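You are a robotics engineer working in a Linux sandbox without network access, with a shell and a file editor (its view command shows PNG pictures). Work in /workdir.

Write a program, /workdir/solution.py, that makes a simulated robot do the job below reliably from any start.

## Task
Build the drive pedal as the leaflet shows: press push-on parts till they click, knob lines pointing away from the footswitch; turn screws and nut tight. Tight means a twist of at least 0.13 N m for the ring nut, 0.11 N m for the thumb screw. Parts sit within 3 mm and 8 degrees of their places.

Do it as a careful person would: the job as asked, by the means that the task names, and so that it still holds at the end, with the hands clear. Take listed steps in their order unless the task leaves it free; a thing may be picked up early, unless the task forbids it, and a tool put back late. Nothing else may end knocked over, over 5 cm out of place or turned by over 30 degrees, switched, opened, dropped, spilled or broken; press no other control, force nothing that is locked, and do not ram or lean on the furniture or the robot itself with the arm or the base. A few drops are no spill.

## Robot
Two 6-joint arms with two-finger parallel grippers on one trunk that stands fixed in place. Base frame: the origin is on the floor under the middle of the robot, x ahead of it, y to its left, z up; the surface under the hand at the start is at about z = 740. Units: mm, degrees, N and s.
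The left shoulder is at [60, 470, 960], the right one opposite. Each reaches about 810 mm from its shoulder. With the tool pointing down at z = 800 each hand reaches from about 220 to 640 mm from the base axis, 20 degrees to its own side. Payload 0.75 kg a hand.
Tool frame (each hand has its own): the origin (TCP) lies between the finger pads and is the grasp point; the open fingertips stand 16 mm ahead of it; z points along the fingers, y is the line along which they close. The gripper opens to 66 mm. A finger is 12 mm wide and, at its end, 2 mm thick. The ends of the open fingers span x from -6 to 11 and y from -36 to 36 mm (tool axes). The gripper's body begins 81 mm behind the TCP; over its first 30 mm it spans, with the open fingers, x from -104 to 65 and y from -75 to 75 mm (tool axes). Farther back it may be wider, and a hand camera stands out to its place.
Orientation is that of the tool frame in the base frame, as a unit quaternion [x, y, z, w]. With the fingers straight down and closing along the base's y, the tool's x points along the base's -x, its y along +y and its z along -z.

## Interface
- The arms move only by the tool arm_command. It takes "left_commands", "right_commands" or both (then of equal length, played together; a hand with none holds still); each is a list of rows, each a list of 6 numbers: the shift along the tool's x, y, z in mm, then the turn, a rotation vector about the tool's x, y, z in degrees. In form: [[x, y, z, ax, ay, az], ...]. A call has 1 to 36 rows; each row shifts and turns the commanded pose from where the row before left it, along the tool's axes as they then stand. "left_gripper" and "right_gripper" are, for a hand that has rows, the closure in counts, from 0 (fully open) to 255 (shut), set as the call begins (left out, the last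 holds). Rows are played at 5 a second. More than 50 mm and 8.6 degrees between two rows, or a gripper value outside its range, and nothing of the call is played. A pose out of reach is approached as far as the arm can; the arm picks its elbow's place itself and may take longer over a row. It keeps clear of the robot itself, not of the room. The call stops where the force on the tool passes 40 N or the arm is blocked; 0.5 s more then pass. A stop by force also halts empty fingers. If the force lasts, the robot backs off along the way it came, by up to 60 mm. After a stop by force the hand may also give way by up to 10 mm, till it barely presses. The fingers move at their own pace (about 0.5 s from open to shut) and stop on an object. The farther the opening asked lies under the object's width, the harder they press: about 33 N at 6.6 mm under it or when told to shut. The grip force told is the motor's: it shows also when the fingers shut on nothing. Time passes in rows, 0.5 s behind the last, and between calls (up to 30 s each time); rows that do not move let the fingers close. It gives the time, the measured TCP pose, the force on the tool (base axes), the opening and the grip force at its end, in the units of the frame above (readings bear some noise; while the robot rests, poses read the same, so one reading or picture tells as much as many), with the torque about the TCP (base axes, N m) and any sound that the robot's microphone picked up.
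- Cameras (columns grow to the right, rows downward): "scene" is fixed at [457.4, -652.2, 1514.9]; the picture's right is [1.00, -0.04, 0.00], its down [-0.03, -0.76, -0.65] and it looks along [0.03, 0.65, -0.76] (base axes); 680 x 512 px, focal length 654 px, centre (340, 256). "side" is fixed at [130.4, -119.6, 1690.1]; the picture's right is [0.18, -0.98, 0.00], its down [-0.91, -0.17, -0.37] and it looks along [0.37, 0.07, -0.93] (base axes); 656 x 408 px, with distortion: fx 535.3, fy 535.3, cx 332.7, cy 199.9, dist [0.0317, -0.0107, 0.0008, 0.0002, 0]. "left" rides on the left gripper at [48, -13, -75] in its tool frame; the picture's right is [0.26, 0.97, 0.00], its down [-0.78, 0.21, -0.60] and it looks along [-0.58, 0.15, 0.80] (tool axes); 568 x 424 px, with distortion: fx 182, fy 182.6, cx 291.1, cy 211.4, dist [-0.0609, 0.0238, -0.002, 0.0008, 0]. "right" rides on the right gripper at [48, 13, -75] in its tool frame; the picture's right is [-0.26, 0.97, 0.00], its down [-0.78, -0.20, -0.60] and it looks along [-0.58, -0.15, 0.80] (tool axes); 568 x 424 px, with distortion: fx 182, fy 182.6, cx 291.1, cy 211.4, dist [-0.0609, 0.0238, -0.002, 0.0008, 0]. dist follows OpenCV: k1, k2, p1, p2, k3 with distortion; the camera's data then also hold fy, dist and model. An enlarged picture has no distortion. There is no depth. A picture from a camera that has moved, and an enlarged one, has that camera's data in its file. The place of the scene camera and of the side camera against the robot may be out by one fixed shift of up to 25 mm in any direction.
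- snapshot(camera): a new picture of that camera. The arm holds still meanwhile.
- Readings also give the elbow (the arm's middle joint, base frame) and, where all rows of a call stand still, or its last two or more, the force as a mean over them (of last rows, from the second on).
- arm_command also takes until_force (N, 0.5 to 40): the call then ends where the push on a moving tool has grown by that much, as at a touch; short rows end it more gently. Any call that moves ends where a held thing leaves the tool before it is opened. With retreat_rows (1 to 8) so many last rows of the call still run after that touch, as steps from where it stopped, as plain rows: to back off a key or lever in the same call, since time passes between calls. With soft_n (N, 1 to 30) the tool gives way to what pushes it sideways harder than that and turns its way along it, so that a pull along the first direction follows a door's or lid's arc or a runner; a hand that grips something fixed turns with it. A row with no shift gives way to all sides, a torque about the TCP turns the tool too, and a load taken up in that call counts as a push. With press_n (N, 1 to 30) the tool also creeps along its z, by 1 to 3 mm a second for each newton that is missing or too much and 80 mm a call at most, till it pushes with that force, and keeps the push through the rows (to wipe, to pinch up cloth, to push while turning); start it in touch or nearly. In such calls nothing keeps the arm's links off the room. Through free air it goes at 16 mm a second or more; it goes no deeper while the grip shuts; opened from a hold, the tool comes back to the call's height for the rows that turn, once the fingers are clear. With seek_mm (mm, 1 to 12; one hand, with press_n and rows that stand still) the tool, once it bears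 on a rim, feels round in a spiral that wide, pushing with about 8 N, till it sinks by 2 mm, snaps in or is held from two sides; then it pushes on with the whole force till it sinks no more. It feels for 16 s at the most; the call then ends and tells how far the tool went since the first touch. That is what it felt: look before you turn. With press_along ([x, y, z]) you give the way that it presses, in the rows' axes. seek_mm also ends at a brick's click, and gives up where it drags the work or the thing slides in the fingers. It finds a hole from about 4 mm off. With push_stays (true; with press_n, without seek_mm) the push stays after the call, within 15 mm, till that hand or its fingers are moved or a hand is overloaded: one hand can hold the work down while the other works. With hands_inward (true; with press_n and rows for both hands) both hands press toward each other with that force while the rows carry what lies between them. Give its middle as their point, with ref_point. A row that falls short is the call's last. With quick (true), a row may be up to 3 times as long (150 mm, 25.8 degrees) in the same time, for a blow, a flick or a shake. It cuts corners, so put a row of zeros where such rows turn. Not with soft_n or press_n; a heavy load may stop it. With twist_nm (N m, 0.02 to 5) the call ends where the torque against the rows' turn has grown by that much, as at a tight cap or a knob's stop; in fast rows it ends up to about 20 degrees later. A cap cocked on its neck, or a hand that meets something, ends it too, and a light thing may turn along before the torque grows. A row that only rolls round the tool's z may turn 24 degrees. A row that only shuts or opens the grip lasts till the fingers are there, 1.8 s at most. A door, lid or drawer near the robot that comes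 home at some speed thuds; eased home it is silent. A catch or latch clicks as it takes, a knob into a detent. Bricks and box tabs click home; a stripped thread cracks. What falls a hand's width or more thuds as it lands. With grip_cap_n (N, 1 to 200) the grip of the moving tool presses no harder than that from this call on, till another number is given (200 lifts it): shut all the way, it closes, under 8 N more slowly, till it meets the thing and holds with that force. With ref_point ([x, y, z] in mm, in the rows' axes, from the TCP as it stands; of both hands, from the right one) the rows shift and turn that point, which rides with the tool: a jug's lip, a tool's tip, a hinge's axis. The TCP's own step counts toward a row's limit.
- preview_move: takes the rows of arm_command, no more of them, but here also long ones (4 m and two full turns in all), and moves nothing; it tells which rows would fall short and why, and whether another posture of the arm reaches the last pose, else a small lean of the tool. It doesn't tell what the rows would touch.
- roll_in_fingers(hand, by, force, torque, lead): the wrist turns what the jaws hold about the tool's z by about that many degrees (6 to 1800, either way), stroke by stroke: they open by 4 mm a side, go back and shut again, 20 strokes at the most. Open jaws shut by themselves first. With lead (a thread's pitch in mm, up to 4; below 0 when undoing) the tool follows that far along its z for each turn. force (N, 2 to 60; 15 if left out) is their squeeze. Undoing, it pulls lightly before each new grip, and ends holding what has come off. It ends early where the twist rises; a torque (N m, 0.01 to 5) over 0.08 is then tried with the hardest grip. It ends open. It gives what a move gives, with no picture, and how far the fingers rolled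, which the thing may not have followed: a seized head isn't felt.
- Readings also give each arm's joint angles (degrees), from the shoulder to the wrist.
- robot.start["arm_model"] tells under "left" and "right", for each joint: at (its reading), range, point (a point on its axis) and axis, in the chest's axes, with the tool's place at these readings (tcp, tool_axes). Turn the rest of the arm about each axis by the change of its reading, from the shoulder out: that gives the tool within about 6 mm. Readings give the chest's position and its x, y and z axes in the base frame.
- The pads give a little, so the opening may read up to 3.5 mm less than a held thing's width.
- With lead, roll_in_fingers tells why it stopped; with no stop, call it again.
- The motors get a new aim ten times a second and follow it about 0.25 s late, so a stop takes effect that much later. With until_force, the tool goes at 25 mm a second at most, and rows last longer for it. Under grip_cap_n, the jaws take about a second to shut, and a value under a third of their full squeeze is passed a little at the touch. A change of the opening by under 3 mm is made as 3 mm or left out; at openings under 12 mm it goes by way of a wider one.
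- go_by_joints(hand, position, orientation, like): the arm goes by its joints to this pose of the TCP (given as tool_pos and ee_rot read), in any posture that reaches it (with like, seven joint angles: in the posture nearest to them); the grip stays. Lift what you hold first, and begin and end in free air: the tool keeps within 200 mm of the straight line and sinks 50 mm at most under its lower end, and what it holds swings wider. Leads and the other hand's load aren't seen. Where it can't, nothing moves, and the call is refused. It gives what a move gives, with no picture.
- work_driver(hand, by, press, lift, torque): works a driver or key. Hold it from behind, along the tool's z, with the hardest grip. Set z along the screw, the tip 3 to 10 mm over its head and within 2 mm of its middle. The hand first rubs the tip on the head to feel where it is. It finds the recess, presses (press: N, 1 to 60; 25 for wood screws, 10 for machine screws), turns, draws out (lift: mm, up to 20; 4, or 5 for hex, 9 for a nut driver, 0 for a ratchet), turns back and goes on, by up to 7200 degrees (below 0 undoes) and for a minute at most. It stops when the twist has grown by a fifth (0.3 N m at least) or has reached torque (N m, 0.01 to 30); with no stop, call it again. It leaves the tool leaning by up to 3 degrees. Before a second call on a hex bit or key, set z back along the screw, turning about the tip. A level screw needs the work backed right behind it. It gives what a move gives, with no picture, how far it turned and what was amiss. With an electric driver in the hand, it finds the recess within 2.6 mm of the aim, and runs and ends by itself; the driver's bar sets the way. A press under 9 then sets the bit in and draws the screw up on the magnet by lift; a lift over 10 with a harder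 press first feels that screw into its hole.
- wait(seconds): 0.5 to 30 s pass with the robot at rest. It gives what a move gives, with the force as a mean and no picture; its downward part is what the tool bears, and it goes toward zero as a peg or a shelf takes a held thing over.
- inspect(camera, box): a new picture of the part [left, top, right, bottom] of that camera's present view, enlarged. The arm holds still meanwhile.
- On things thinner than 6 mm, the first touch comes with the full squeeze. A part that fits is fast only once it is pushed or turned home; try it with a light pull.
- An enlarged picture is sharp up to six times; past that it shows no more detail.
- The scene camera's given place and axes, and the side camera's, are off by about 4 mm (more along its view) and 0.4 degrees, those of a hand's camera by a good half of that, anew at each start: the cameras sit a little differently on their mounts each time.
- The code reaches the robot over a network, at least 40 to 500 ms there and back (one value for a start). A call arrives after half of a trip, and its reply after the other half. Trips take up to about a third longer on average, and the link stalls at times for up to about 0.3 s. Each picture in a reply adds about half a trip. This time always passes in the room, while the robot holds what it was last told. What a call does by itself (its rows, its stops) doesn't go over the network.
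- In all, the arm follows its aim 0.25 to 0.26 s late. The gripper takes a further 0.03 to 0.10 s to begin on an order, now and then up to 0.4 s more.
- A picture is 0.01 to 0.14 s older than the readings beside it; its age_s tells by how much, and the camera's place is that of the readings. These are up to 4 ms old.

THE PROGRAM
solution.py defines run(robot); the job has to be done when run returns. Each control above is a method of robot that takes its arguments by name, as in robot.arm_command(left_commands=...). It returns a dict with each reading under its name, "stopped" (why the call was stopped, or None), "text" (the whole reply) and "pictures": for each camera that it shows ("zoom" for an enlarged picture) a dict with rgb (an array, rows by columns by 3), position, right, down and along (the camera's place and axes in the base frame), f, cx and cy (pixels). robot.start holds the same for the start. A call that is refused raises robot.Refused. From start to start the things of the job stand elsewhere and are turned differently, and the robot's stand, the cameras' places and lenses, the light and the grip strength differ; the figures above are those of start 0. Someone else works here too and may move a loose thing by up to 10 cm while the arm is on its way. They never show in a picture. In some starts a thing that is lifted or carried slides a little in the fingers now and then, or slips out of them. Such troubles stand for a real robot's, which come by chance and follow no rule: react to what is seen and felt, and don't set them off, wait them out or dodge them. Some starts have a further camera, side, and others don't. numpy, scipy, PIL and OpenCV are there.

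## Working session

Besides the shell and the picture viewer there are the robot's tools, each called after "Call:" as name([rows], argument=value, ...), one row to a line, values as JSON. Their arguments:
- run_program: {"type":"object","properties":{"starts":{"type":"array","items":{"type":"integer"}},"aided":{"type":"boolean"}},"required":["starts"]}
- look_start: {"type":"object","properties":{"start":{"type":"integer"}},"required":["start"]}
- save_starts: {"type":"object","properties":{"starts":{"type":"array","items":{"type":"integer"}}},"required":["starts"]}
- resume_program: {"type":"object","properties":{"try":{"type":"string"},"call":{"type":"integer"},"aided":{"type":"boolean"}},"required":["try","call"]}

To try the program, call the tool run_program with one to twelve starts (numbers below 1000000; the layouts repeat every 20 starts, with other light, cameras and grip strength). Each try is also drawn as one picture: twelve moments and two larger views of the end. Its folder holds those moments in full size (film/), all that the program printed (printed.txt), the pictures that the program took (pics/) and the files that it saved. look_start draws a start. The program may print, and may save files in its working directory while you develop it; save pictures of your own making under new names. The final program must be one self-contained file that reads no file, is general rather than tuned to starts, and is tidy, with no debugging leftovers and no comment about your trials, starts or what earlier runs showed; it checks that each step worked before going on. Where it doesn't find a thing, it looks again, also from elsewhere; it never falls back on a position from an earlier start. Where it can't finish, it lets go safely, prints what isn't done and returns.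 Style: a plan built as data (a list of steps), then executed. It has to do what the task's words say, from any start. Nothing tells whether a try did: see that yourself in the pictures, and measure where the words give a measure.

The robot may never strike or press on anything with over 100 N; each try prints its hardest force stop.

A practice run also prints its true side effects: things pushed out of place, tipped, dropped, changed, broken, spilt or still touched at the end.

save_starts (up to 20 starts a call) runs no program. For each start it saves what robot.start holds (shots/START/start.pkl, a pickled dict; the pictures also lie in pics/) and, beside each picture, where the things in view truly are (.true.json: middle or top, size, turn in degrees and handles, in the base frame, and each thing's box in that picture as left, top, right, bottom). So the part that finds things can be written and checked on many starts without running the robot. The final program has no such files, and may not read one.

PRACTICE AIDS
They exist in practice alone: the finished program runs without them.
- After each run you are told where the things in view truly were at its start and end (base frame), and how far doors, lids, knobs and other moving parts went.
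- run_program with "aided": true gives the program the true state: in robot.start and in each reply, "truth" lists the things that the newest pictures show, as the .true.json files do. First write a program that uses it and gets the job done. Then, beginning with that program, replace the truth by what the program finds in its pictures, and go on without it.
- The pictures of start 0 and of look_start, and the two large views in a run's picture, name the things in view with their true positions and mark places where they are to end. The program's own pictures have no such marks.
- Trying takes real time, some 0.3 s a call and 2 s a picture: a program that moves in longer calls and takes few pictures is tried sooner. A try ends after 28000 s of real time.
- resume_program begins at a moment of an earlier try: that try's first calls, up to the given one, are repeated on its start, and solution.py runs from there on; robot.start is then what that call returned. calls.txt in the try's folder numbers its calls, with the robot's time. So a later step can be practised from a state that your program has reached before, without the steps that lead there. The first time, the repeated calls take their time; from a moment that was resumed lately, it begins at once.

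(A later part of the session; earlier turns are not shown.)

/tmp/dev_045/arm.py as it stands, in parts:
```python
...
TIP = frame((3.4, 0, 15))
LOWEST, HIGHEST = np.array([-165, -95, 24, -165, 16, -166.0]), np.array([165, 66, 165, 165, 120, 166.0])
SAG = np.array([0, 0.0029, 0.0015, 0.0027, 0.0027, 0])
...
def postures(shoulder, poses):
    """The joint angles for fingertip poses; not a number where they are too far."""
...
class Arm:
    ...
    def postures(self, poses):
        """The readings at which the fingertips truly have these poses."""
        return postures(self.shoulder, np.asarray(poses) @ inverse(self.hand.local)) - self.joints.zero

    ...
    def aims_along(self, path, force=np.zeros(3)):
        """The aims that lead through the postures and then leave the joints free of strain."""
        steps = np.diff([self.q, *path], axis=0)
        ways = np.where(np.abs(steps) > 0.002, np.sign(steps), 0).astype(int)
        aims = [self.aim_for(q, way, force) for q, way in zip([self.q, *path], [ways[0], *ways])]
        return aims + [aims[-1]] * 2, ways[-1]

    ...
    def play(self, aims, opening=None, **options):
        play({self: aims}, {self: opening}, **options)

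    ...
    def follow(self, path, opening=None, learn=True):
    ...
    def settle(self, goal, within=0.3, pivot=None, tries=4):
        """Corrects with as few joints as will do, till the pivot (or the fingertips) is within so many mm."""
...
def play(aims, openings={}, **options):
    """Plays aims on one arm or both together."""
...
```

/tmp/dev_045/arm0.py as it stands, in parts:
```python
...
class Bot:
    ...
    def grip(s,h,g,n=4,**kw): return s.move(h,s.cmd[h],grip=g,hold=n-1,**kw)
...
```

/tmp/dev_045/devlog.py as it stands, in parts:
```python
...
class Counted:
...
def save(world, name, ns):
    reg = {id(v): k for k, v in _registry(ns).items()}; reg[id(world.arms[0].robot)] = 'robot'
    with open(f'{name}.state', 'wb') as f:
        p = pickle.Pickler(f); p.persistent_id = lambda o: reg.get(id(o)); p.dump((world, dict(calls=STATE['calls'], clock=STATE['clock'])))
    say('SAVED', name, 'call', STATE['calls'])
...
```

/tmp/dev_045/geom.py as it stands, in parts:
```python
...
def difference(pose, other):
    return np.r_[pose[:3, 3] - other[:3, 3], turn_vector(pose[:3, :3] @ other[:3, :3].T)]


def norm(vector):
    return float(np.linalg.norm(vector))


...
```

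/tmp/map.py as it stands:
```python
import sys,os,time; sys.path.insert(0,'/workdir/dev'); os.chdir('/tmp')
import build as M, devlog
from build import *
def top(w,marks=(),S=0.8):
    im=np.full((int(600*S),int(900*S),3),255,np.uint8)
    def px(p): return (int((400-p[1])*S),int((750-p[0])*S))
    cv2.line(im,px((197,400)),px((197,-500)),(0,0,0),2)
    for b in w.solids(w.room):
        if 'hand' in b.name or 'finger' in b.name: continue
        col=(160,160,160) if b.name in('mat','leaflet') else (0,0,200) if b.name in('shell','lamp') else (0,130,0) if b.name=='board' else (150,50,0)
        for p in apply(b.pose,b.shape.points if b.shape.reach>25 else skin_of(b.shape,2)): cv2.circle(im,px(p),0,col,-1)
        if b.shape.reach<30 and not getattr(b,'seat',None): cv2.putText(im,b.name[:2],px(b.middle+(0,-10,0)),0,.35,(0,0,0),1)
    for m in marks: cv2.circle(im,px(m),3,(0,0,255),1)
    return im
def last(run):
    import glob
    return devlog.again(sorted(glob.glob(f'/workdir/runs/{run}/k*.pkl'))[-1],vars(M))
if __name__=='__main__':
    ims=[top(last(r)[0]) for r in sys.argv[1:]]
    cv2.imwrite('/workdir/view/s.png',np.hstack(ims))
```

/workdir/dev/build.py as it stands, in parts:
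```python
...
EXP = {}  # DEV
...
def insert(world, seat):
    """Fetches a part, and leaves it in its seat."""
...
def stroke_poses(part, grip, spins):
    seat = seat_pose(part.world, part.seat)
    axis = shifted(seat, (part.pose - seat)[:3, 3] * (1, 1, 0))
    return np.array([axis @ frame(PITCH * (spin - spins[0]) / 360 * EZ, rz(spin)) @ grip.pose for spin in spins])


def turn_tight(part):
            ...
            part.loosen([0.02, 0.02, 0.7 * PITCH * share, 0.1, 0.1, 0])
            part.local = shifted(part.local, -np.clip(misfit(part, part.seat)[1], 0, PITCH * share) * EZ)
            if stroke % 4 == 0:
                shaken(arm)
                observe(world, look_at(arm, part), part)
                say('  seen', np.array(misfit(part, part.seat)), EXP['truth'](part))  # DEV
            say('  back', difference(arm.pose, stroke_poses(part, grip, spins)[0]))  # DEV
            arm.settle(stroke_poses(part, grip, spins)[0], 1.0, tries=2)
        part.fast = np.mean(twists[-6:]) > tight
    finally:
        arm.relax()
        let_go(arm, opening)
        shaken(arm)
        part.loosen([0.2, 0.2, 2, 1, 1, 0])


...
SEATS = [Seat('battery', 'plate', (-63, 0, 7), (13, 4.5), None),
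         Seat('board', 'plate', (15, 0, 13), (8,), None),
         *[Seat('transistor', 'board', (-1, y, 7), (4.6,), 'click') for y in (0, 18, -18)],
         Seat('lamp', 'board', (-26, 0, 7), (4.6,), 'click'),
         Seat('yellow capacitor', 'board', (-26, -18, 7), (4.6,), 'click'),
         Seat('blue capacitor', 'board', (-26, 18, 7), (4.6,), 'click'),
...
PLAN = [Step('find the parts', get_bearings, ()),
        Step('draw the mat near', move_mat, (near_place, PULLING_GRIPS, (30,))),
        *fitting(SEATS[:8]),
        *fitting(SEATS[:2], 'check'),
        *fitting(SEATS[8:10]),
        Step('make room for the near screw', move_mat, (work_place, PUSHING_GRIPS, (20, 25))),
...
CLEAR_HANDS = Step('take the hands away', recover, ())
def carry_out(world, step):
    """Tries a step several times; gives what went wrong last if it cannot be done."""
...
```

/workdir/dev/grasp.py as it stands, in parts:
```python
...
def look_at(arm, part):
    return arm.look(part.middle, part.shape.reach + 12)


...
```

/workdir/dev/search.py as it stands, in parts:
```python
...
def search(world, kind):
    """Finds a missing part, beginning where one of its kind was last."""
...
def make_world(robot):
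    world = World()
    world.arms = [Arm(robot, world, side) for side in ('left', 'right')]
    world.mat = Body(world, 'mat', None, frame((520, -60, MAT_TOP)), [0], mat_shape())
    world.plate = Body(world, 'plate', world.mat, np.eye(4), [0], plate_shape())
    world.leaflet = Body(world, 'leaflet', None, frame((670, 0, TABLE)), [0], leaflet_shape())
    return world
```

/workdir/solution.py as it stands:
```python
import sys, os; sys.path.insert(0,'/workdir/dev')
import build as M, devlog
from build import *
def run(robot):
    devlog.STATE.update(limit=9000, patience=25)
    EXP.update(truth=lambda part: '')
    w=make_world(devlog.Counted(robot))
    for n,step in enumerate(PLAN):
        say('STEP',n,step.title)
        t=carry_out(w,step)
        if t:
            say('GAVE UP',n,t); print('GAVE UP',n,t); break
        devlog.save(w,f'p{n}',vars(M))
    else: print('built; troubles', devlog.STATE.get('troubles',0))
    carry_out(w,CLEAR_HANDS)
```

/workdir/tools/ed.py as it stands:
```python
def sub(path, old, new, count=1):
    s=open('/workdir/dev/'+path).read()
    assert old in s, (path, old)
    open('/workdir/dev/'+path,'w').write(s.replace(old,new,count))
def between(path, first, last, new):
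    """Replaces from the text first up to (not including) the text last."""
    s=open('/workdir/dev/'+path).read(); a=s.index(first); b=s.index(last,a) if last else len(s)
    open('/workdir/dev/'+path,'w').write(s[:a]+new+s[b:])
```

```bash
cd /workdir; sed -i 's/np.array(\[165, 66, 165, 165, 120, 166.0\])/np.array([165, 68.5, 165, 165, 120, 166.0])/' dev/arm.py; grep -n "HIGHEST =" dev/arm.py; timeout 500 python3 /tmp/t11.py; grep -h TROUBLE runs/047_*/log.txt | sed 's/\[.*\] //' | sort | uniq -c; for s in 85 88 91 95; do echo == $s; grep TROUBLE runs/047_start$s/log.txt; done
```

```text
10:LOWEST, HIGHEST = np.array([-165, -95, 24, -165, 16, -166.0]), np.array([165, 68.5, 165, 165, 120, 166.0])
047_start94
     direct transistor inf
     by stopover 1 37.166482586283536
     by stopover 4 15.779083730232747
  move left 15.779083730232747 False [377.77  17.75 754.16] [-0. -0. -1.] 19.869861364364624
     direct transistor 4.5227142627913235
  move right 4.5227142627913235 True [ 395.67 -152.85  769.56] [-0.02  1.    0.  ] 0.8158595561981201
047_start92
     direct washer inf
     by stopover 1 inf
     by stopover 4 inf
    take right 0.020931492648569076 [-0.   -0.06 -1.  ] 3.500009549456007 0.00011459347208369784
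     new end 12.38988327424231
    aside [348.67  -0.35 757.34] [0.04 0.76 0.64]
  dislodge True 6.463183879852295
     direct washer inf
     by stopover 1 6.670389169107462
  move left 6.670389169107462 False [348.73   0.76 748.85] [1. 0. 0.] 4.175377368927002
     direct washer 3.931395149019159
  move right 3.931395149019159 True [ 414.42 -172.12  790.41] [-0.25  0.97  0.  ] 2.300995349884033
047_start86
     direct battery 8.122011453974737
     by stopover 1 5.480403680284839
  move right 5.480403680284839 False [ 560. -270.  740.] [1. 0. 0.] 2.0756919384002686
     direct battery 7.395561706423331e-06
  move right 7.395561706423331e-06 True [ 284.09 -138.89  755.91] [1.   0.02 0.  ] 0.016725540161132812
      1 TROUBLE the arm did not get to its place
      1 TROUBLE the arm was stopped (stopped in row 14 (right hand): the held thing left the tool; the commanded pose is now the measured one)
      1 TROUBLE the arm was stopped (stopped in row 4 (right hand): the force on the tool passed its limit at 47 N (the readings are from after the stop); the commanded pose is now the measured one)
      1 TROUBLE the arm was stopped (stopped in row 6 (right hand): the held thing left the tool; the commanded pose is now the measured one)
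      1 TROUBLE the arm was stopped (stopped in row 7 (right hand): the held thing left the tool; the commanded pose is now the measured one)
      2 TROUBLE the arm was stopped (stopped in row 8 (right hand): the held thing left the tool; the commanded pose is now the measured one)
      5 TROUBLE the battery cannot be gripped where it lies
      1 TROUBLE the battery cannot be turned the right way
      1 TROUBLE the battery is not where it was
      1 TROUBLE the fingers did not get the lamp
      3 TROUBLE the fingers met something
      1 TROUBLE the nut is not home
      2 TROUBLE the screw sits badly in the fingers
      6 TROUBLE the transistor cannot be gripped where it lies
      6 TROUBLE the washer cannot be gripped where it lies
== 85
[c164 t431 r811 u120] TROUBLE the fingers did not get the lamp
[c292 t744 r1247 u149] TROUBLE the battery is not where it was
[c484 t1165 r1730 u195] TROUBLE the fingers met something
[c503 t1217 r1814 u208] TROUBLE the fingers met something
[c1106 t2467 r3551 u305] TROUBLE the arm was stopped (stopped in row 4 (right hand): the force on the tool passed its limit at 47 N (the readings are from after the stop); the commanded pose is now the measured one)
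== 88
[c1527 t3183 r4636 u264] TROUBLE the fingers met something
== 91
[c257 t700 r1223 u156] TROUBLE the arm was stopped (stopped in row 7 (right hand): the held thing left the tool; the commanded pose is now the measured one)
[c698 t1734 r2380 u253] TROUBLE the arm was stopped (stopped in row 6 (right hand): the held thing left the tool; the commanded pose is now the measured one)
[c1420 t3439 r4832 u366] TROUBLE the nut is not home
== 95
[c438 t1078 r1793 u167] TROUBLE the arm did not get to its place
[c1359 t3056 r5025 u283] TROUBLE the arm was stopped (stopped in row 14 (right hand): the held thing left the tool; the commanded pose is now the measured one)
```

```bash
cd /workdir; cat tools/l.sh; tools/l.sh 047_start91 1330 1470 150 'seen|back|v[0-9]+ ' | tail -60
```

```text
#!/bin/bash
# l.sh run from to [width] [exclude regex]
grep -v -E "${5:-\] v[0-9]|in hand}" /workdir/runs/$1/log.txt | awk -F'[c ]' -v a=$2 -v b=$3 '$2>=a && $2<=b' | sed -E 's/ t[0-9]+ r[0-9]+ u[0-9]+//; s/ +/ /g' | cut -c1-${4:-125}
[c1332] stroke 3 twist -0.05 gap 18.80 [ 0.15 -0.04 -0.58 0.12 -0.14 0.2 ] F [9 6 0] model [12 9 -7]
[c1335] stroke 4 twist 0.05 gap 18.40 [ 0.25 0.62 -0.57 0.15 -0.01 0.51] F [ 6 6 -1] model [17 14 -7]
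[c1339] stroke 5 twist -0.01 gap 18.30 [-0.11 0.1 -0.29 -0.05 -0.17 0.22] F [ 8 6 -1] model [12 10 -6]
[c1342] stroke 6 twist 0.03 gap 18.80 [ 0.39 0.45 0.26 0.21 -0.11 0.13] F [9 7 0] model [13 11 -6]
[c1345] stroke 7 twist 0.02 gap 18.40 [ 0.13 -0.16 -0.45 0.04 0.07 0.21] F [ 8 6 -1] model [16 13 -6]
[c1348] stroke 8 twist 0.04 gap 18.30 [ 0.25 0.14 0.77 0.2 -0.22 0.27] F [8 7 0] model [ 9 7 -5]
[c1352] stroke 9 twist 0.02 gap 18.80 [ 0.17 0.14 -0.03 0.03 -0.24 0.17] F [ 9 6 -2] model [10 8 -6]
[c1355] stroke 10 twist 0.06 gap 18.40 [ 0.04 0.25 0.09 0.19 -0.2 0.29] F [10 7 -2] model [ 9 7 -6]
[c1358] stroke 11 twist 0.04 gap 18.30 [0.13 0.2 0.08 0.02 0. 0.39] F [ 7 6 -2] model [16 13 -6]
[c1361] stroke 12 twist 0.03 gap 18.80 [ 0.17 0.36 0.11 0.21 -0.12 0.33] F [8 4 0] model [11 9 -6]
[c1365] stroke 13 twist 0.03 gap 18.40 [ 0.08 0.26 -0. 0.1 -0.05 0.29] F [ 9 6 -2] model [13 11 -6]
[c1368] stroke 14 twist 0.05 gap 18.30 [ 0.16 0.39 0.2 0.17 -0.03 0.24] F [ 9 7 -1] model [13 11 -6]
[c1371] stroke 15 twist 0.03 gap 18.80 [ 0.45 0.32 -0.05 0.26 -0.13 0.21] F [ 9 8 -1] model [12 9 -7]
[c1374] stroke 16 twist 0.08 gap 18.40 [ 0.03 0.75 -0.28 0.09 -0.09 0.39] F [10 9 -2] model [15 12 -7]
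[c1378] stroke 17 twist 0.04 gap 18.30 [ 0.23 0.42 0.24 0.06 -0.12 0.29] F [7 7 0] model [14 12 -6]
[c1381] stroke 18 twist 0.06 gap 18.80 [ 0.39 0.52 0.05 0.2 -0.17 0.29] F [ 8 8 -1] model [13 10 -6]
[c1384] stroke 19 twist 0.03 gap 18.40 [ 0.36 -0.09 -0.45 0.13 -0.11 0.17] F [ 9 6 -1] model [12 10 -7]
[c1387] stroke 20 twist 0.01 gap 18.30 [ 0.25 0.1 -0.38 0.01 -0.03 0.23] F [ 9 8 -1] model [15 12 -7]
[c1391] stroke 21 twist -0.01 gap 18.80 [ 0.07 0.42 0.66 0.14 -0.12 0.02] F [ 8 5 -1] model [10 8 -5]
[c1394] stroke 22 twist 0.01 gap 18.40 [-0.04 0.38 -0.06 0.06 -0.26 0.48] F [ 9 6 -1] model [10 8 -6]
[c1397] stroke 23 twist 0.13 gap 18.40 [ 0.07 0.56 -0.59 0. -0.15 0.56] F [ 7 5 -3] model [14 12 -7]
[c1400] stroke 24 twist 0.11 gap 18.60 [-0.06 0.15 -0.37 0.04 -0.31 1.02] F [ 6 4 -4] model [ 8 6 -6]
[c1404] stroke 25 twist 0.16 gap 18.60 [ 0.03 0.78 -0.53 0.25 -0.09 0.91] F [ 8 5 -4] model [11 8 -7]
[c1408] stroke 26 twist 0.04 gap 18.60 [ 0.12 -0.09 -0.7 -0.11 -0.21 0.67] F [ 9 6 -2] model [13 11 -7]
[c1411] stroke 27 twist 0.08 gap 18.60 [ 0.16 0.25 -0.49 -0.02 -0.26 0.54] F [10 7 -3] model [12 10 -7]
[c1420] sits nut 0.89 0.31 1.00 False
[c1420] TROUBLE the nut is not home
[c1427] sits nut 0.86 0.40 0.59 False
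[c1427] strokes right [ 0. 0. -1.] -237.00 -333.00
[c1432] at grip [-0.04 -0.35 1.18 -0.05 0.03 0.07] [-0. 0. 0.]
[c1433] stroke 0 twist 0.38 gap 18.80 [ 0.92 0.4 0.16 0.09 -0.08 1.87] F [ 7 5 -4] model [18 14 -7]
[c1439] stroke 1 twist 0.35 gap 18.60 [-0.71 -0.08 0.04 -0.03 0.14 1.88] F [ 5 4 -2] model [12 10 -6]
[c1442] stroke 2 twist 0.35 gap 18.60 [-0.39 0.19 -0.42 -0.03 0.05 1.82] F [ 5 5 -4] model [16 13 -7]
[c1445] stroke 3 twist 0.36 gap 18.40 [-1.56 -0.6 -0.18 -0.18 0.06 1.74] F [ 2 2 -6] model [ 9 8 -6]
[c1448] stroke 4 twist 0.33 gap 18.40 [-0.97 -0.28 -0.23 0.01 0.08 1.88] F [ 4 4 -3] model [11 9 -6]
[c1452] stroke 5 twist 0.32 gap 18.40 [-1.21 -0.25 -0.68 -0.08 0.33 1.71] F [ 5 4 -4] model [14 11 -7]
[c1455] stroke 6 twist 0.33 gap 18.40 [ 0.14 0.1 -0.29 -0.03 -0.16 1.8 ] F [ 6 5 -4] model [14 11 -7]
[c1464] sits nut 0.29 -0.53 1.81 True
[c1464] SAVED p17 call 1464
[c1464] STEP 18 fit the cap at (-49, 0) on the board
[c1468] direct cap 0.00
[c1468] take cap right cost 0.00 z [ 0. 0. -1.] [-0.02 0. -1. ] [0. 0. 1.7] [ 343.12 -275.74 755.59]
```

```bash
cd /workdir; tools/l.sh 047_start95 428 440 200; echo; tools/l.sh 047_start85 1085 1112 170; echo; tools/l.sh 047_start88 1515 1530 170
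```

```text
[c428] push 7 [-1.06 -1.02 0.87 -0.06 0.05 -0.01] F [ 4 2 17] model [-11 -7 20]
[c429] push 10 [-1.14 -1. 0.85 -0.04 0.03 -0.01] F [ 4 3 17] model [-10 -7 22]
[c430] push 13 [-1.13 -1.08 0.85 -0.02 0.01 -0.01] F [ 4 2 18] model [-9 -7 24]
[c431] push 16 [-1.16 -1.09 0.73 -0.04 -0.09 0.08] F [ 4 3 22] model [-12 -9 28]
[c432] push 19 [-1.02 -1.06 0.65 0.02 -0.19 0.05] F [ 7 3 26] model [-16 -11 32]
[c433] push 22 [-1.12 -1.06 0.63 0.06 -0.23 0.05] F [-1 0 26] model [-19 -13 37]
[c434] push 25 [-1.3 -1.16 0.55 0.01 -0.17 0.06] F [ 0 1 28] model [-20 -14 41]
[c435] push 28 [-1.26 -1.17 0.44 0.01 -0.21 0.11] F [ 1 2 34] model [-22 -15 46]
[c436] push 31 [-1.39 -1.2 -0.02 -0.03 -0.18 0.15] F [ 4 3 40] model [-23 -16 50]
[c438] lag [ 34.83 25.85 95.08 2.41 52.86 -57.14] [ 34.83 20.94 93.9 2.02 52.39 -56.8 ] [ 34.83 27.92 96.09 2.43 49.78 -57.18] 6
[c438] TROUBLE the arm did not get to its place

[c1086] direct screw 0.75
[c1086] take screw right cost 0.75 z [ 0.17 0. -0.98] [-0.16 0. -0.99] [0.57 0. 3.75] [ 462.34 -373.05 765.48]
[c1094] at grip [-0.33 0.68 -0.11 0.38 0.38 -0.2 ] [ 0. -0. 0.]
[c1095] gap 14.60 16
[c1106] ! arm_command stopped in row 4 (right hand): the force on the tool passed its limit at 47 N (the readings are from after the stop); the commanded pose is now the 
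[c1106] new keys {'stopped in row 4 (right hand)': 'the force on the tool passed its limit at 47 N (the readings are from after the ', 'stops so far': '1, the hardest at 
[c1106] TROUBLE the arm was stopped (stopped in row 4 (right hand): the force on the tool passed its limit at 47 N (the readings are from after the stop); the commanded p
[c1107] new end 12.64

[c1522] at grip [-1.82 -1.2 8.02 1.04 0.32 -0.3 ] [ 0. -0. 0.]
[c1527] TROUBLE the fingers met something
```

```bash
cd /workdir; tools/l.sh 047_start85 1094 1125 170 'xxxx'; awk '$1>=1096 && $1<=1108' runs/047_start85/trace.txt | cut -c1-170; tools/l.sh 047_start91 1330 1425 150 'stroke|back|v[0-9]+ '
```

```text
[c1094] at grip [-0.33 0.68 -0.11 0.38 0.38 -0.2 ] [ 0. -0. 0.]
[c1095] gap 14.60 16
[c1097] v264 r mat:0.65/0.1 screw:0.80/0.8 chi 2
[c1097] in hand [ 0.35 -0.01 -0.03 0.11 0.15 0.02]
[c1100] v265 r shell:0.87/0.6 screw:0.62/2.3 chi 10
[c1100] in hand [ 0.02 0.02 -0.33 -0.14 0.8 -0.02]
[c1106] ! arm_command stopped in row 4 (right hand): the force on the tool passed its limit at 47 N (the readings are from after the stop); the commanded pose is now the 
[c1106] new keys {'stopped in row 4 (right hand)': 'the force on the tool passed its limit at 47 N (the readings are from after the ', 'stops so far': '1, the hardest at 
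[c1106] TROUBLE the arm was stopped (stopped in row 4 (right hand): the force on the tool passed its limit at 47 N (the readings are from after the stop); the commanded p
[c1107] new end 12.64
[c1118] v266 r screw:0.26/12.7 chi 25
[c1118] v267 r screw:0.74/0.1 chi 0
[c1120] v268 r screw:0.73/0.9 chi 14
[c1120] direct screw inf
[c1120] by stopover 6.26
[c1120] take screw right cost 6.26 z [ 0.87 0. -0.5 ] [-0.08 0.48 -0.87] [1.73 0. 6. ] [347.35 -5.19 756.54]
[c1122] v269 r screw:0.78/0.5 chi 3
1096 r p [ 461.8 -372.2  788.7] aim-q [ 0.05 -1.53 -0.21 -0.11  0.06  0.21] gap 14.6 F [-3  0 -1] tw -0.04 q [13.8 33.  94.   0.5 60.4 11.6]
1098 r p [ 364.7 -171.9  853.4] aim-q [  0.95   6.73   3.32  -2.68 -11.59   0.95] gap 14.6 F [ 6  8 -1] tw 0.06 q [  50.    18.   105.   -11.9   49.1 -122.2]
1099 r p [ 363.  -165.7  792.2] aim-q [ 0.01 -0.24  0.06  0.23 -0.42 -0.14] gap 14.6 F [-2 -1 11] tw 0.01 q [  50.9   25.   108.2  -14.8   37.9 -121.1]
1102 r p [ 363.3 -163.8  789.5] aim-q [-0.11  1.19 -0.09  0.04 -1.03 -0.2 ] gap 14.6 F [-10  -8  24] tw 0.05 q [  50.6   25.4  108.   -13.7   37.3 -122. ]
1103 r p [ 363.4 -163.6  789.5] aim-q [-0.13  1.27 -0.16  0.12 -0.8  -0.18] gap 14.6 F [-9 -8 24] tw 0.04 q [  50.7   25.5  108.   -14.1   37.3 -121.8]
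1104 r p [ 363.4 -163.1  789.4] aim-q [-0.21  1.3  -0.16  0.31 -0.77 -0.59] gap 14.6 F [-9 -8 27] tw -0.00 q [  50.9   25.5  108.   -14.7   37.3 -120.8]
1105 r p [ 363.5 -163.   789.3] aim-q [-0.14  1.35 -0.17  0.22 -0.7  -0.45] gap 14.6 F [-10 -10  28] tw 0.07 q [  51.1   25.6  108.   -15.2   37.3 -120.4]
1106 r p [ 363.4 -163.1  789.8] aim-q [-0.25  1.42 -0.09  0.47 -0.95 -0.56] gap 14.6 F [-5 -4  6] tw 0.05 q [  50.8   25.5  107.9  -14.1   37.4 -121.6]
1107 l p [330.5 437.7 901.3] aim-q [ 0.01 -0.49 -0.33 -0.15  0.11  0.  ] gap 65.9 F [2 2 1] tw 0.01 q [ -6.1  -8.4 128.   -0.3  60.8  -7.6]
1108 r p [ 363.  -162.6  823.1] aim-q [ 0.03 -2.78 -0.33 -0.27 -0.17  0.36] gap 14.6 F [ 0 -1 -6] tw 0.00 q [  50.8   21.6  106.4  -12.5   43.1 -123.6]
[c1337] seen [0.24 4.32 0.8 ] 
[c1350] seen [0.26 3.23 0.76] 
[c1363] seen [0.28 2.19 0.82] 
[c1376] seen [0.3 1.15 0.95] 
[c1389] seen [ 0.32 -0.04 1.05] 
[c1402] seen [ 0.34 -0.34 1.12] 
[c1420] sits nut 0.89 0.31 1.00 False
[c1420] TROUBLE the nut is not home
```

```bash
cd /workdir; python3 - <<'EOF'
import glob,re,numpy as np
for f in sorted(glob.glob('runs/04[57]_*/log.txt')):
    out=[];cur=None
    for l in open(f):
        m=re.search(r'STEP (\d+)',l)
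        if m: step=int(m.group(1))
        if ' strokes ' in l: cur=[]; out.append((step,cur))
        m=re.search(r'stroke \d+ twist (\S+)',l)
        if m: cur.append(float(m.group(1)))
    print(f[5:16],' | '.join(f"{s}: n{len(c)} med{np.median(c):.2f} l4 {np.mean(c[-4:]):.2f} mx{max(c):.2f}" for s,c in out if c))
EOF
```

```text
045_start72 13: n41 med0.02 l4 0.18 mx0.23 | 15: n49 med0.04 l4 0.18 mx0.20 | 17: n25 med0.05 l4 0.24 mx0.31
045_start73 
045_start74 
045_start75 
045_start76 13: n40 med0.04 l4 0.19 mx0.21 | 15: n56 med0.05 l4 0.18 mx0.21 | 17: n24 med0.04 l4 0.26 mx0.43
045_start77 
045_start78 13: n44 med0.02 l4 0.20 mx0.24 | 15: n44 med0.05 l4 0.20 mx0.29 | 17: n25 med0.04 l4 0.21 mx0.33
045_start79 
045_start80 
045_start81 
045_start82 13: n47 med0.05 l4 0.19 mx0.28 | 15: n52 med0.06 l4 0.18 mx0.25 | 17: n29 med0.01 l4 0.13 mx0.17
045_start83 
047_start84 13: n43 med0.03 l4 0.19 mx0.24 | 15: n60 med0.06 l4 0.18 mx0.27 | 17: n24 med0.04 l4 0.21 mx0.37
047_start85 13: n40 med0.04 l4 0.21 mx0.26 | 15: n44 med0.04 l4 0.18 mx0.30 | 17: n25 med0.01 l4 0.24 mx0.32
047_start86 
047_start87 13: n45 med0.05 l4 0.19 mx0.23 | 15: n60 med0.07 l4 0.10 mx0.21 | 17: n25 med0.06 l4 0.21 mx0.32
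047_start88 13: n40 med0.05 l4 0.20 mx0.23 | 15: n39 med0.06 l4 0.20 mx0.32 | 17: n25 med0.06 l4 0.23 mx0.31
047_start89 13: n46 med0.06 l4 0.20 mx0.28 | 15: n56 med0.03 l4 0.18 mx0.21 | 17: n25 med0.02 l4 0.29 mx0.40
047_start90 13: n49 med0.02 l4 0.22 mx0.29 | 15: n44 med0.08 l4 0.20 mx0.24 | 17: n24 med0.03 l4 0.21 mx0.39
047_start91 13: n43 med0.01 l4 0.18 mx0.21 | 15: n39 med0.05 l4 0.20 mx0.27 | 17: n28 med0.04 l4 0.10 mx0.16 | 17: n7 med0.35 l4 0.34 mx0.38
047_start92 13: n37 med0.03 l4 0.07 mx0.18 | 13: n25 med0.13 l4 0.14 mx0.26 | 15: n60 med0.06 l4 0.12 mx0.21
047_start93 13: n40 med0.02 l4 0.19 mx0.22 | 15: n52 med0.07 l4 0.18 mx0.21 | 17: n26 med0.03 l4 0.21 mx0.23
047_start94 
047_start95 13: n52 med0.04 l4 0.20 mx0.25 | 15: n44 med0.06 l4 0.18 mx0.29 | 17: n26 med0.04 l4 0.13 mx0.17 | 17: n7 med0.33 l4 0.35 mx0.40
```

```bash
cd /workdir; cat > /tmp/tw.py <<'EOF'
import glob,re,sys,numpy as np
for f in sys.argv[1:]:
    out=[];cur=None
    for l in open(f'/workdir/runs/{f}/log.txt'):
        m=re.search(r'STEP (\d+)',l)
        if m: step=int(m.group(1))
        if ' strokes ' in l: cur=[]; out.append((step,l.split('strokes')[1].strip(),cur,[]))
        m=re.search(r'stroke \d+ twist (\S+) gap (\S+) \[(.*?)\]',l)
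        if m: cur.append((float(m.group(1)),float(m.group(2)),float(m.group(3).split()[5])))
        m=re.search(r' seen \[(.*?)\]',l)
        if m and out: out[-1][3].append(float(m.group(1).split()[1]))
    for s,h,c,seen in out:
        c=np.array(c); print(f,s,h,'n',len(c))
        print('  tw ',' '.join(f'{100*v:.0f}' for v in c[-28:,0]))
        print('  lag',' '.join(f'{18*v:.0f}' for v in c[-28:,2]))
        print('  gap',' '.join(f'{10*v%100:.0f}' for v in c[-28:,1]))
        print('  seen',' '.join(f'{v:.1f}' for v in seen))
EOF
python3 /tmp/tw.py 047_start87 047_start92 047_start84 045_start82
```

```text
047_start87 13 right [ 0.34  0.01 -0.94] -156.00 -204.00 n 45
  tw  9 5 5 10 4 10 -6 -3 -1 -1 13 1 2 1 -4 10 3 10 2 21 11 17 15 13 19 15 21 23
  lag 6 5 8 5 3 7 1 4 1 6 8 7 5 4 3 9 -1 5 7 20 7 11 7 13 13 15 15 17
  gap 44 44 44 44 41 44 44 44 44 44 41 44 44 44 44 41 44 44 44 44 44 44 41 44 44 44 44 41
  seen 5.3 4.9 4.4 4.0 3.5 3.1 2.7 2.2 1.8 1.4 1.0
047_start87 15 right [ 0.34  0.   -0.94] -339.00 -381.00 n 60
  tw  1 6 4 8 2 4 9 6 7 19 17 11 13 6 2 11 9 12 13 5 15 14 18 14 11 7 2 21
  lag -2 5 2 -1 3 -2 3 3 -5 16 8 5 3 2 -1 6 4 6 9 1 9 10 11 7 5 3 5 11
  gap 44 41 44 44 44 44 44 44 44 44 44 44 44 41 41 41 41 41 44 44 44 44 44 44 44 44 44 44
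  seen 5.2 4.8 4.6 4.2 3.9 3.6 3.3 3.0 2.6 2.2 1.9 1.5 1.3 1.0 0.8
047_start87 17 right [ 0.  0. -1.] -258.00 -354.00 n 25
  tw  8 6 4 6 8 4 5 3 6 5 13 5 9 5 8 9 5 7 1 -0 8 -1 22 32 29
  lag 5 8 12 8 9 4 5 8 8 8 8 7 11 1 8 7 3 3 10 -1 9 3 26 29 33
  gap 89 81 85 89 81 85 89 81 85 89 81 85 89 81 85 89 81 85 89 81 85 89 89 89 89
  seen 6.0 5.2 3.8 2.9 1.5 0.4
047_start92 13 right [ 0.34  0.   -0.94] -156.00 -204.00 n 37
  tw  5 8 4 10 3 -1 -1 5 -2 2 -1 3 -1 8 11 9 -1 4 13 9 6 8 1 -3 3 3 6 18
  lag 10 5 8 4 2 -2 1 9 6 3 6 6 4 4 6 6 1 9 7 5 5 -2 8 5 4 5 2 17
  gap 43 46 43 43 43 43 46 43 43 43 43 46 43 43 43 43 46 43 43 43 43 46 43 43 43 43 43 43
  seen 5.3 4.7 4.2 3.8 3.3 3.0 2.5 2.1 1.7 1.3
047_start92 13 right [ 0.34  0.01 -0.94] -156.00 -204.00 n 25
  tw  16 9 3 12 13 15 26 19 22 23 21 18 15 11 10 12 13 9 13 17 11 9 10 16 21
  lag 16 15 14 13 15 20 20 22 22 19 17 16 14 14 10 14 15 5 15 17 18 13 10 21 17
  gap 43 43 43 43 46 46 43 43 43 43 43 43 43 43 43 43 43 43 46 46 46 43 43 43 43
  seen 1.4 0.8 0.2 0.2 0.2 -0.1 -0.2
047_start92 15 right [ 0.34 -0.   -0.94] -339.00 -381.00 n 60
  tw  3 -0 3 8 2 0 -2 -1 5 12 20 15 11 10 9 13 14 8 14 8 19 17 7 21 11 17 5 16
  lag 0 -2 5 -2 2 2 -2 -7 -0 7 10 10 9 8 -1 5 10 4 8 2 13 10 2 10 1 4 4 5
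  gap 43 43 43 43 46 43 43 43 43 46 43 43 43 43 43 43 43 43 43 43 43 43 43 43 43 43 46 43
  seen 5.2 4.7 4.5 4.1 3.8 3.5 3.1 2.7 2.4 1.9 1.6 1.3 1.0 0.7 0.5
047_start84 13 right [ 0.34  0.01 -0.94] -156.00 -204.00 n 43
  tw  3 9 -2 2 5 6 2 3 3 6 -1 11 10 -6 1 7 -5 2 2 2 5 22 10 13 15 17 20 24
  lag 4 6 3 6 9 6 4 4 8 13 2 13 9 -1 6 11 0 6 1 4 -0 20 11 14 17 14 14 22
  gap 44 40 44 44 44 44 40 44 44 44 44 44 44 44 44 44 44 44 44 44 44 44 44 44 44 44 44 40
  seen 5.4 4.8 4.5 4.1 3.6 3.4 3.0 2.5 2.0 1.5 1.1
047_start84 15 right [ 0.34 -0.   -0.94] -339.00 -381.00 n 60
  tw  4 5 4 6 2 4 4 2 1 27 11 12 18 8 9 11 9 9 6 19 18 9 13 8 12 24 17 17
  lag -4 -3 1 2 -2 -1 -3 1 1 15 -5 8 10 0 -3 8 -0 6 7 11 12 6 5 6 9 12 11 3
  gap 44 44 44 44 44 40 40 44 44 44 44 40 40 40 40 44 44 44 44 44 44 44 44 44 44 44 44 44
  seen 5.3 5.0 4.6 4.4 4.1 3.8 3.4 3.1 2.7 2.3 1.9 1.6 1.3 1.1 0.8
047_start84 17 right [ 0.  0. -1.] -288.00 -384.00 n 24
  tw  2 2 7 5 8 1 -1 1 -1 1 3 11 10 6 6 3 7 6 3 7 4 4 37 37
  lag 8 4 14 10 11 1 2 -1 4 5 6 8 5 6 8 4 9 5 8 9 7 6 34 35
  gap 80 84 88 80 84 88 80 84 88 84 84 88 84 84 88 84 84 88 84 84 88 80 84 84
  seen 5.3 4.6 3.4 2.5 1.4 0.2
045_start82 13 right [ 0.34  0.01 -0.94] -159.00 -204.00 n 47
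  tw  7 -1 5 10 -1 1 1 5 1 1 -2 2 8 -3 3 7 2 -1 8 21 20 12 11 12 13 18 18 28
  lag 2 4 1 2 1 3 3 -3 6 0 5 1 6 3 5 7 2 -0 3 9 12 5 7 5 5 14 16 17
  gap 43 45 43 45 43 45 43 45 43 45 43 45 43 45 43 45 43 45 43 45 43 43 43 43 43 43 43 45
  seen 5.0 4.5 4.1 3.7 3.4 2.9 2.5 2.1 1.7 1.4 0.9 0.5
045_start82 15 right [ 0.34  0.   -0.94] -339.00 -381.00 n 52
  tw  4 5 3 2 18 6 13 8 3 3 3 2 12 6 7 -1 1 25 17 12 12 15 18 7 16 15 21 19
  lag -3 -4 -2 -3 -2 -9 -4 -5 -7 -6 -6 -10 2 -5 -3 -10 -6 9 8 5 6 4 6 5 12 3 6 2
  gap 45 43 45 41 43 45 43 45 45 43 45 43 45 43 45 43 43 43 43 43 43 43 43 45 45 45 45 45
  seen 4.9 4.5 4.0 3.6 3.2 2.8 2.4 2.0 1.6 1.2 0.8 0.4 0.2
045_start82 17 right [-0.  0. -1.] -222.00 -318.00 n 29
  tw  2 -1 6 -1 1 -0 1 8 -1 2 0 1 -3 1 -2 4 0 -3 1 -1 1 8 9 17 13 16 11 13
  lag 7 8 13 5 7 7 5 10 6 6 3 4 1 4 4 6 3 7 7 8 6 10 17 19 10 20 17 19
  gap 84 84 89 84 84 89 84 84 89 84 84 89 84 85 89 84 85 89 82 85 87 84 85 85 85 87 87 87
  seen 5.5 4.4 3.5 2.7 1.6 0.3 0.1 0.1
```

```bash
cd /workdir; cat dev/devlog.py; grep SAVED runs/047_start87/log.txt | tail -12; ls /tmp/stub*; cat /tmp/stub042.py 2>/dev/null | head -50
```

```text
"""Development only: annotated pictures, a log file, and saved states for resume_program."""
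import os, pickle, sys, time, cv2, numpy as np
np.set_printoptions(suppress=True, precision=2, linewidth=200, legacy='1.25')
STATE = dict(calls=0, n=0, clock=0.0, t0=time.time())
def say(*a):
    with open('log.txt', 'a') as f:
        print(f"[c{STATE['calls']} t{STATE['clock']:.0f} r{time.time()-STATE['t0']:.0f} u{time.process_time():.0f}]", *[f'{x:.2f}' if isinstance(x, float) else x for x in a], file=f)
def note(world, view, text=''):
    im = np.ascontiguousarray(view.rgb[..., ::-1])
    for b in world.solids():
        if len(b.shape.points):
            for u in view.project(view.outline(b.shape, b.pose, world.veils(view, b), 1500)[0]):
                cv2.circle(im, (int(round(u[0])), int(round(u[1]))), 0, (0, 255, 255), -1)
    STATE['n'] += 1
    cv2.putText(im, f"{STATE['n']} {text}"[:70], (4, 16), 0, .45, (0, 255, 255), 1)
    cv2.imwrite(f"v{STATE['n']:04d}.jpg", im, [1, 88])
    say(f"v{STATE['n']}", view.camera.name[0], text)
class Counted:
    def __init__(self, robot): self.robot = robot; self.start = robot.start; self.Refused = robot.Refused
    def __getattr__(self, name):
        f = getattr(self.robot, name)
        def call(**kw):
            STATE['calls'] += 1
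            if time.time() - STATE['t0'] > STATE.get('limit', 1e9): raise SystemExit('dev time limit')
            r = f(**kw)
            STATE['clock'] = r.get('clock', STATE['clock'])
            if r.get('truth'): STATE['truth'] = r['truth']
            if r.get('stopped') or r.get('heard'): say('  !', name, r.get('stopped'), r.get('heard'))
            new = {k for k in r if 'times' not in k and 'allow a turn' not in k and 'mean force' not in k} - STATE.setdefault('keys', set())
            if new and STATE['keys']: say('  new keys', {k: str(r[k])[:80] for k in new})
            STATE['keys'] |= new; STATE['reply'] = r
            if 'right_wrist_force' in r: STATE['moved'] = r
            return r
        return call
def _registry(ns):
    reg = {'kind:' + k: v for k, v in ns['KINDS'].items()}
    reg.update({'shape:' + k: v.shape for k, v in ns['KINDS'].items()})
    return reg
def save(world, name, ns):
    reg = {id(v): k for k, v in _registry(ns).items()}; reg[id(world.arms[0].robot)] = 'robot'
    with open(f'{name}.state', 'wb') as f:
        p = pickle.Pickler(f); p.persistent_id = lambda o: reg.get(id(o)); p.dump((world, dict(calls=STATE['calls'], clock=STATE['clock'])))
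    say('SAVED', name, 'call', STATE['calls'])
def load(path, robot, ns):
    reg = _registry(ns); reg['robot'] = robot
    with open(path, 'rb') as f:
        p = pickle.Unpickler(f); p.persistent_load = reg.__getitem__; world, st = p.load()
    STATE.update(st, t0=time.time()); world.clicked = False
    _shapes(world, ns)
    return world
def force(arm):
    """The force reading, and the one that the model expects."""
    import arm as A
    p, ax, T = A.chain(arm.shoulder, arm.q)
    J = A.jacobian(p, ax, (T @ A.inverse(A.TIP))[:3, 3]); J[:3] /= A.DEG
    wr = np.linalg.solve(J.T, A.STIFFNESS * (arm.aim - arm.aim_for(arm.q)))
    r = STATE['moved']
    return f"F {np.round(r[arm.side + '_wrist_force']).astype(int)} model {np.round(-wr[:3]).astype(int)}"

def keep(world, view, others):
    """Saves the world and a view just before a fit, to be replayed offline by again()."""
    if STATE.get('offline'): return
    import find
    reg = {id(v): k for k, v in _registry(vars(find)).items()}; reg[id(world.arms[0].robot)] = 'robot'
    reg.update({id(a.lens['rgb']): 'lens' for a in world.arms}); reg[id(view.rgb)] = 'rgb'; reg[id(view.cache)] = 'cache'
    for b in world.bodies:
        if b.shape is not None and id(b.shape) not in reg: reg[id(b.shape)] = 'none'
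    with open(f"k{STATE['n'] + 1:04d}.pkl", 'wb') as f:
        pickle.dump(cv2.imencode('.png', view.rgb)[1], f)
        p = pickle.Pickler(f); p.persistent_id = lambda o: reg.get(id(o)); p.dump((world, view, others))
def again(path, ns):
    STATE['offline'] = True
    with open(path, 'rb') as f:
        reg = _registry(ns); reg.update(robot=None, lens=np.zeros((424, 568, 3), np.uint8), rgb=cv2.imdecode(pickle.load(f), 1), cache={}, none=None)
        p = pickle.Unpickler(f); p.persistent_load = reg.__getitem__; world, view, others = p.load()
    _shapes(world, ns)
    pose = view.pose; view = ns['View'](dict(rgb=view.rgb, f=view.focal[0], fy=view.focal[1], cx=view.centre[0] + .5, cy=view.centre[1] + .5), view.camera); view.pose = pose
    return world, view, others
_SHAPES = {}
def _shapes(world, ns):
    def get(name, *a): return _SHAPES.get((name, a)) or _SHAPES.setdefault((name, a), ns[name + '_shape'](*a))
    world.mat.shape, world.plate.shape, world.leaflet.shape, world.room.shape = get('mat'), get('plate'), get('leaflet'), get('room')
    for a in world.arms:
        a.hand.shape = get('palm')
        for f, k in zip(a.fingers, (-1, 1)): f.shape = get('finger', k)
def trouble():
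    STATE['troubles'] = STATE.get('troubles', 0) + 1
    if STATE['troubles'] >= STATE.get('patience', 99): raise SystemExit('dev: too many troubles')

def trace(arm):
    r = STATE.get('moved')
    if r is None: return
    with open('trace.txt', 'a') as f:
        print(STATE['calls'], arm.side[0], 'p', arm.pose[:3, 3].round(1), 'aim-q', (arm.aim - arm.q).round(2), 'gap', arm.gap, 'F', np.round(r[arm.side + '_wrist_force']).astype(int), 'tw %.2f' % arm.twist, 'q', arm.q.round(1), file=f)
[c616 t1398 r2130 u213] SAVED p11 call 616
[c661 t1474 r2223 u216] SAVED p12 call 661
[c892 t1946 r2959 u243] SAVED p13 call 892
[c930 t2032 r3152 u247] SAVED p14 call 930
[c1189 t2568 r3902 u271] SAVED p15 call 1189
[c1234 t2649 r4024 u277] SAVED p16 call 1234
[c1370 t2971 r4487 u289] SAVED p17 call 1370
[c1435 t3092 r4654 u294] SAVED p18 call 1435
[c1468 t3152 r4736 u297] SAVED p19 call 1468
[c1558 t3301 r4924 u307] SAVED p20 call 1558
[c1590 t3359 r4992 u310] SAVED p21 call 1590
[c1632 t3450 r5110 u313] SAVED p22 call 1632
/tmp/stub042.py
/tmp/stub045.py
import sys, os; sys.path.insert(0,'/workdir/dev')
import build as M, devlog
from build import *
def tr(part):
    ts=[t for t in devlog.STATE.get('truth',[]) if part.name.split()[-1] in t.get('name','') and norm(np.array(t.get('centre',(0,0,0)))-part.middle)<15]
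    return [{k:v for k,v in t.items() if k not in('box','size','name')} for t in ts]
def run(robot):
    devlog.STATE.update(limit=3500, patience=14)
    st=int(os.getcwd().split('start')[-1])
    keep=[{1,8,9,10,11,12},{1,8,13,14,15,16},{0,1,2,3,4,5,6,7,8}][st%3]
    skip=[s for k,s in enumerate(SEATS) if k not in keep]
    EXP.update(truth=tr, attempts=4, skip=skip)
    w=make_world(devlog.Counted(robot))
    for n,step in enumerate(PLAN):
        if step.details and step.details[0] in skip or st%3==2 and n>12: continue
        say('STEP',n,step.title)
        t=carry_out(w,step)
        if t: say('GAVE UP',n,t); carry_out(w,CLEAR_HANDS)
        for p in w.parts:
            if step.details and p.seat is not None and p.seat==step.details[0]: say('truth',tr(p), 'est', p.middle)
        devlog.save(w,f'p{n}',vars(M))
```

```bash
cd /workdir; PYTHONPATH=tools python3 - <<'EOF'
from ed import *
sub('build.py',"""        part.fast = np.mean(twists[-6:]) > tight
""","""        part.fast = np.mean(twists[-6:]) > tight
        if EXP.get('probe') and part.fast: EXP['probe'](arm, part, grip, spins, opening)  # DEV
""")
EOF
cat > /tmp/stub048.py <<'EOF'
import sys, os; sys.path.insert(0,'/workdir/dev')
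import build as M, devlog
from build import *
def tr(part):
    ts=[t for t in devlog.STATE.get('truth',[]) if part.name.split()[-1] in t.get('name','') and norm(np.array(t.get('centre',(0,0,0)))-part.middle)<15]
    return [{k:v for k,v in t.items() if k not in('box','size','name')} for t in ts]
def probe(arm,part,grip,spins,opening):
    fine=np.arange(spins[0],spins[-1]-0.1,-3.0)
    for shut in (1,1,0):
        hands=stroke_poses(part,grip,spins)
        arm.grip(opening)
        now=np.argmin([norm(difference(arm.pose,h)[3:]) for h in hands])
        if now: arm.follow(list(arm.postures(hands[now-1::-1])),opening)
        arm.settle(hands[0],1.0,tries=2)
        look_at(arm,part); say('probe truth',tr(part))
        hands=stroke_poses(part,grip,fine); rows=[]
        if shut: arm.grip(0)
        for h in hands[1:]:
            aims=arm.aims_along(arm.postures([h]),-2*EZ)[0]
            arm.play([aims[1]]*4)
            rows.append((-arm.twist,difference(arm.pose,h)[5],arm.gap))
        rows=np.array(rows)
        say('probe',part.name,shut,'tw ',' '.join(f'{100*v:.0f}' for v in rows[:,0]))
        say('probe',part.name,shut,'lag',' '.join(f'{18*v:.0f}' for v in rows[:,1]))
        say('probe',part.name,shut,'gap',' '.join(f'{10*v%100:.0f}' for v in rows[:,2]))
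    say('text',devlog.STATE['moved']['text'].replace('\n',' | '))
    look_at(arm,part); say('probe truth',tr(part))
def run(robot):
    devlog.STATE.update(limit=5000, patience=10)
    skip=[s for k,s in enumerate(SEATS) if k not in {1,8,9,10,11,12}]
    EXP.update(truth=tr, attempts=4, skip=skip, probe=probe)
    w=make_world(devlog.Counted(robot))
    for n,step in enumerate(PLAN[:18]):
        if step.details and step.details[0] in skip: continue
        say('STEP',n,step.title)
        t=carry_out(w,step)
        if t: say('GAVE UP',n,t); carry_out(w,CLEAR_HANDS)
        devlog.save(w,f'p{n}',vars(M))
EOF
cp /tmp/stub048.py solution.py
```

```text
(no output)
```

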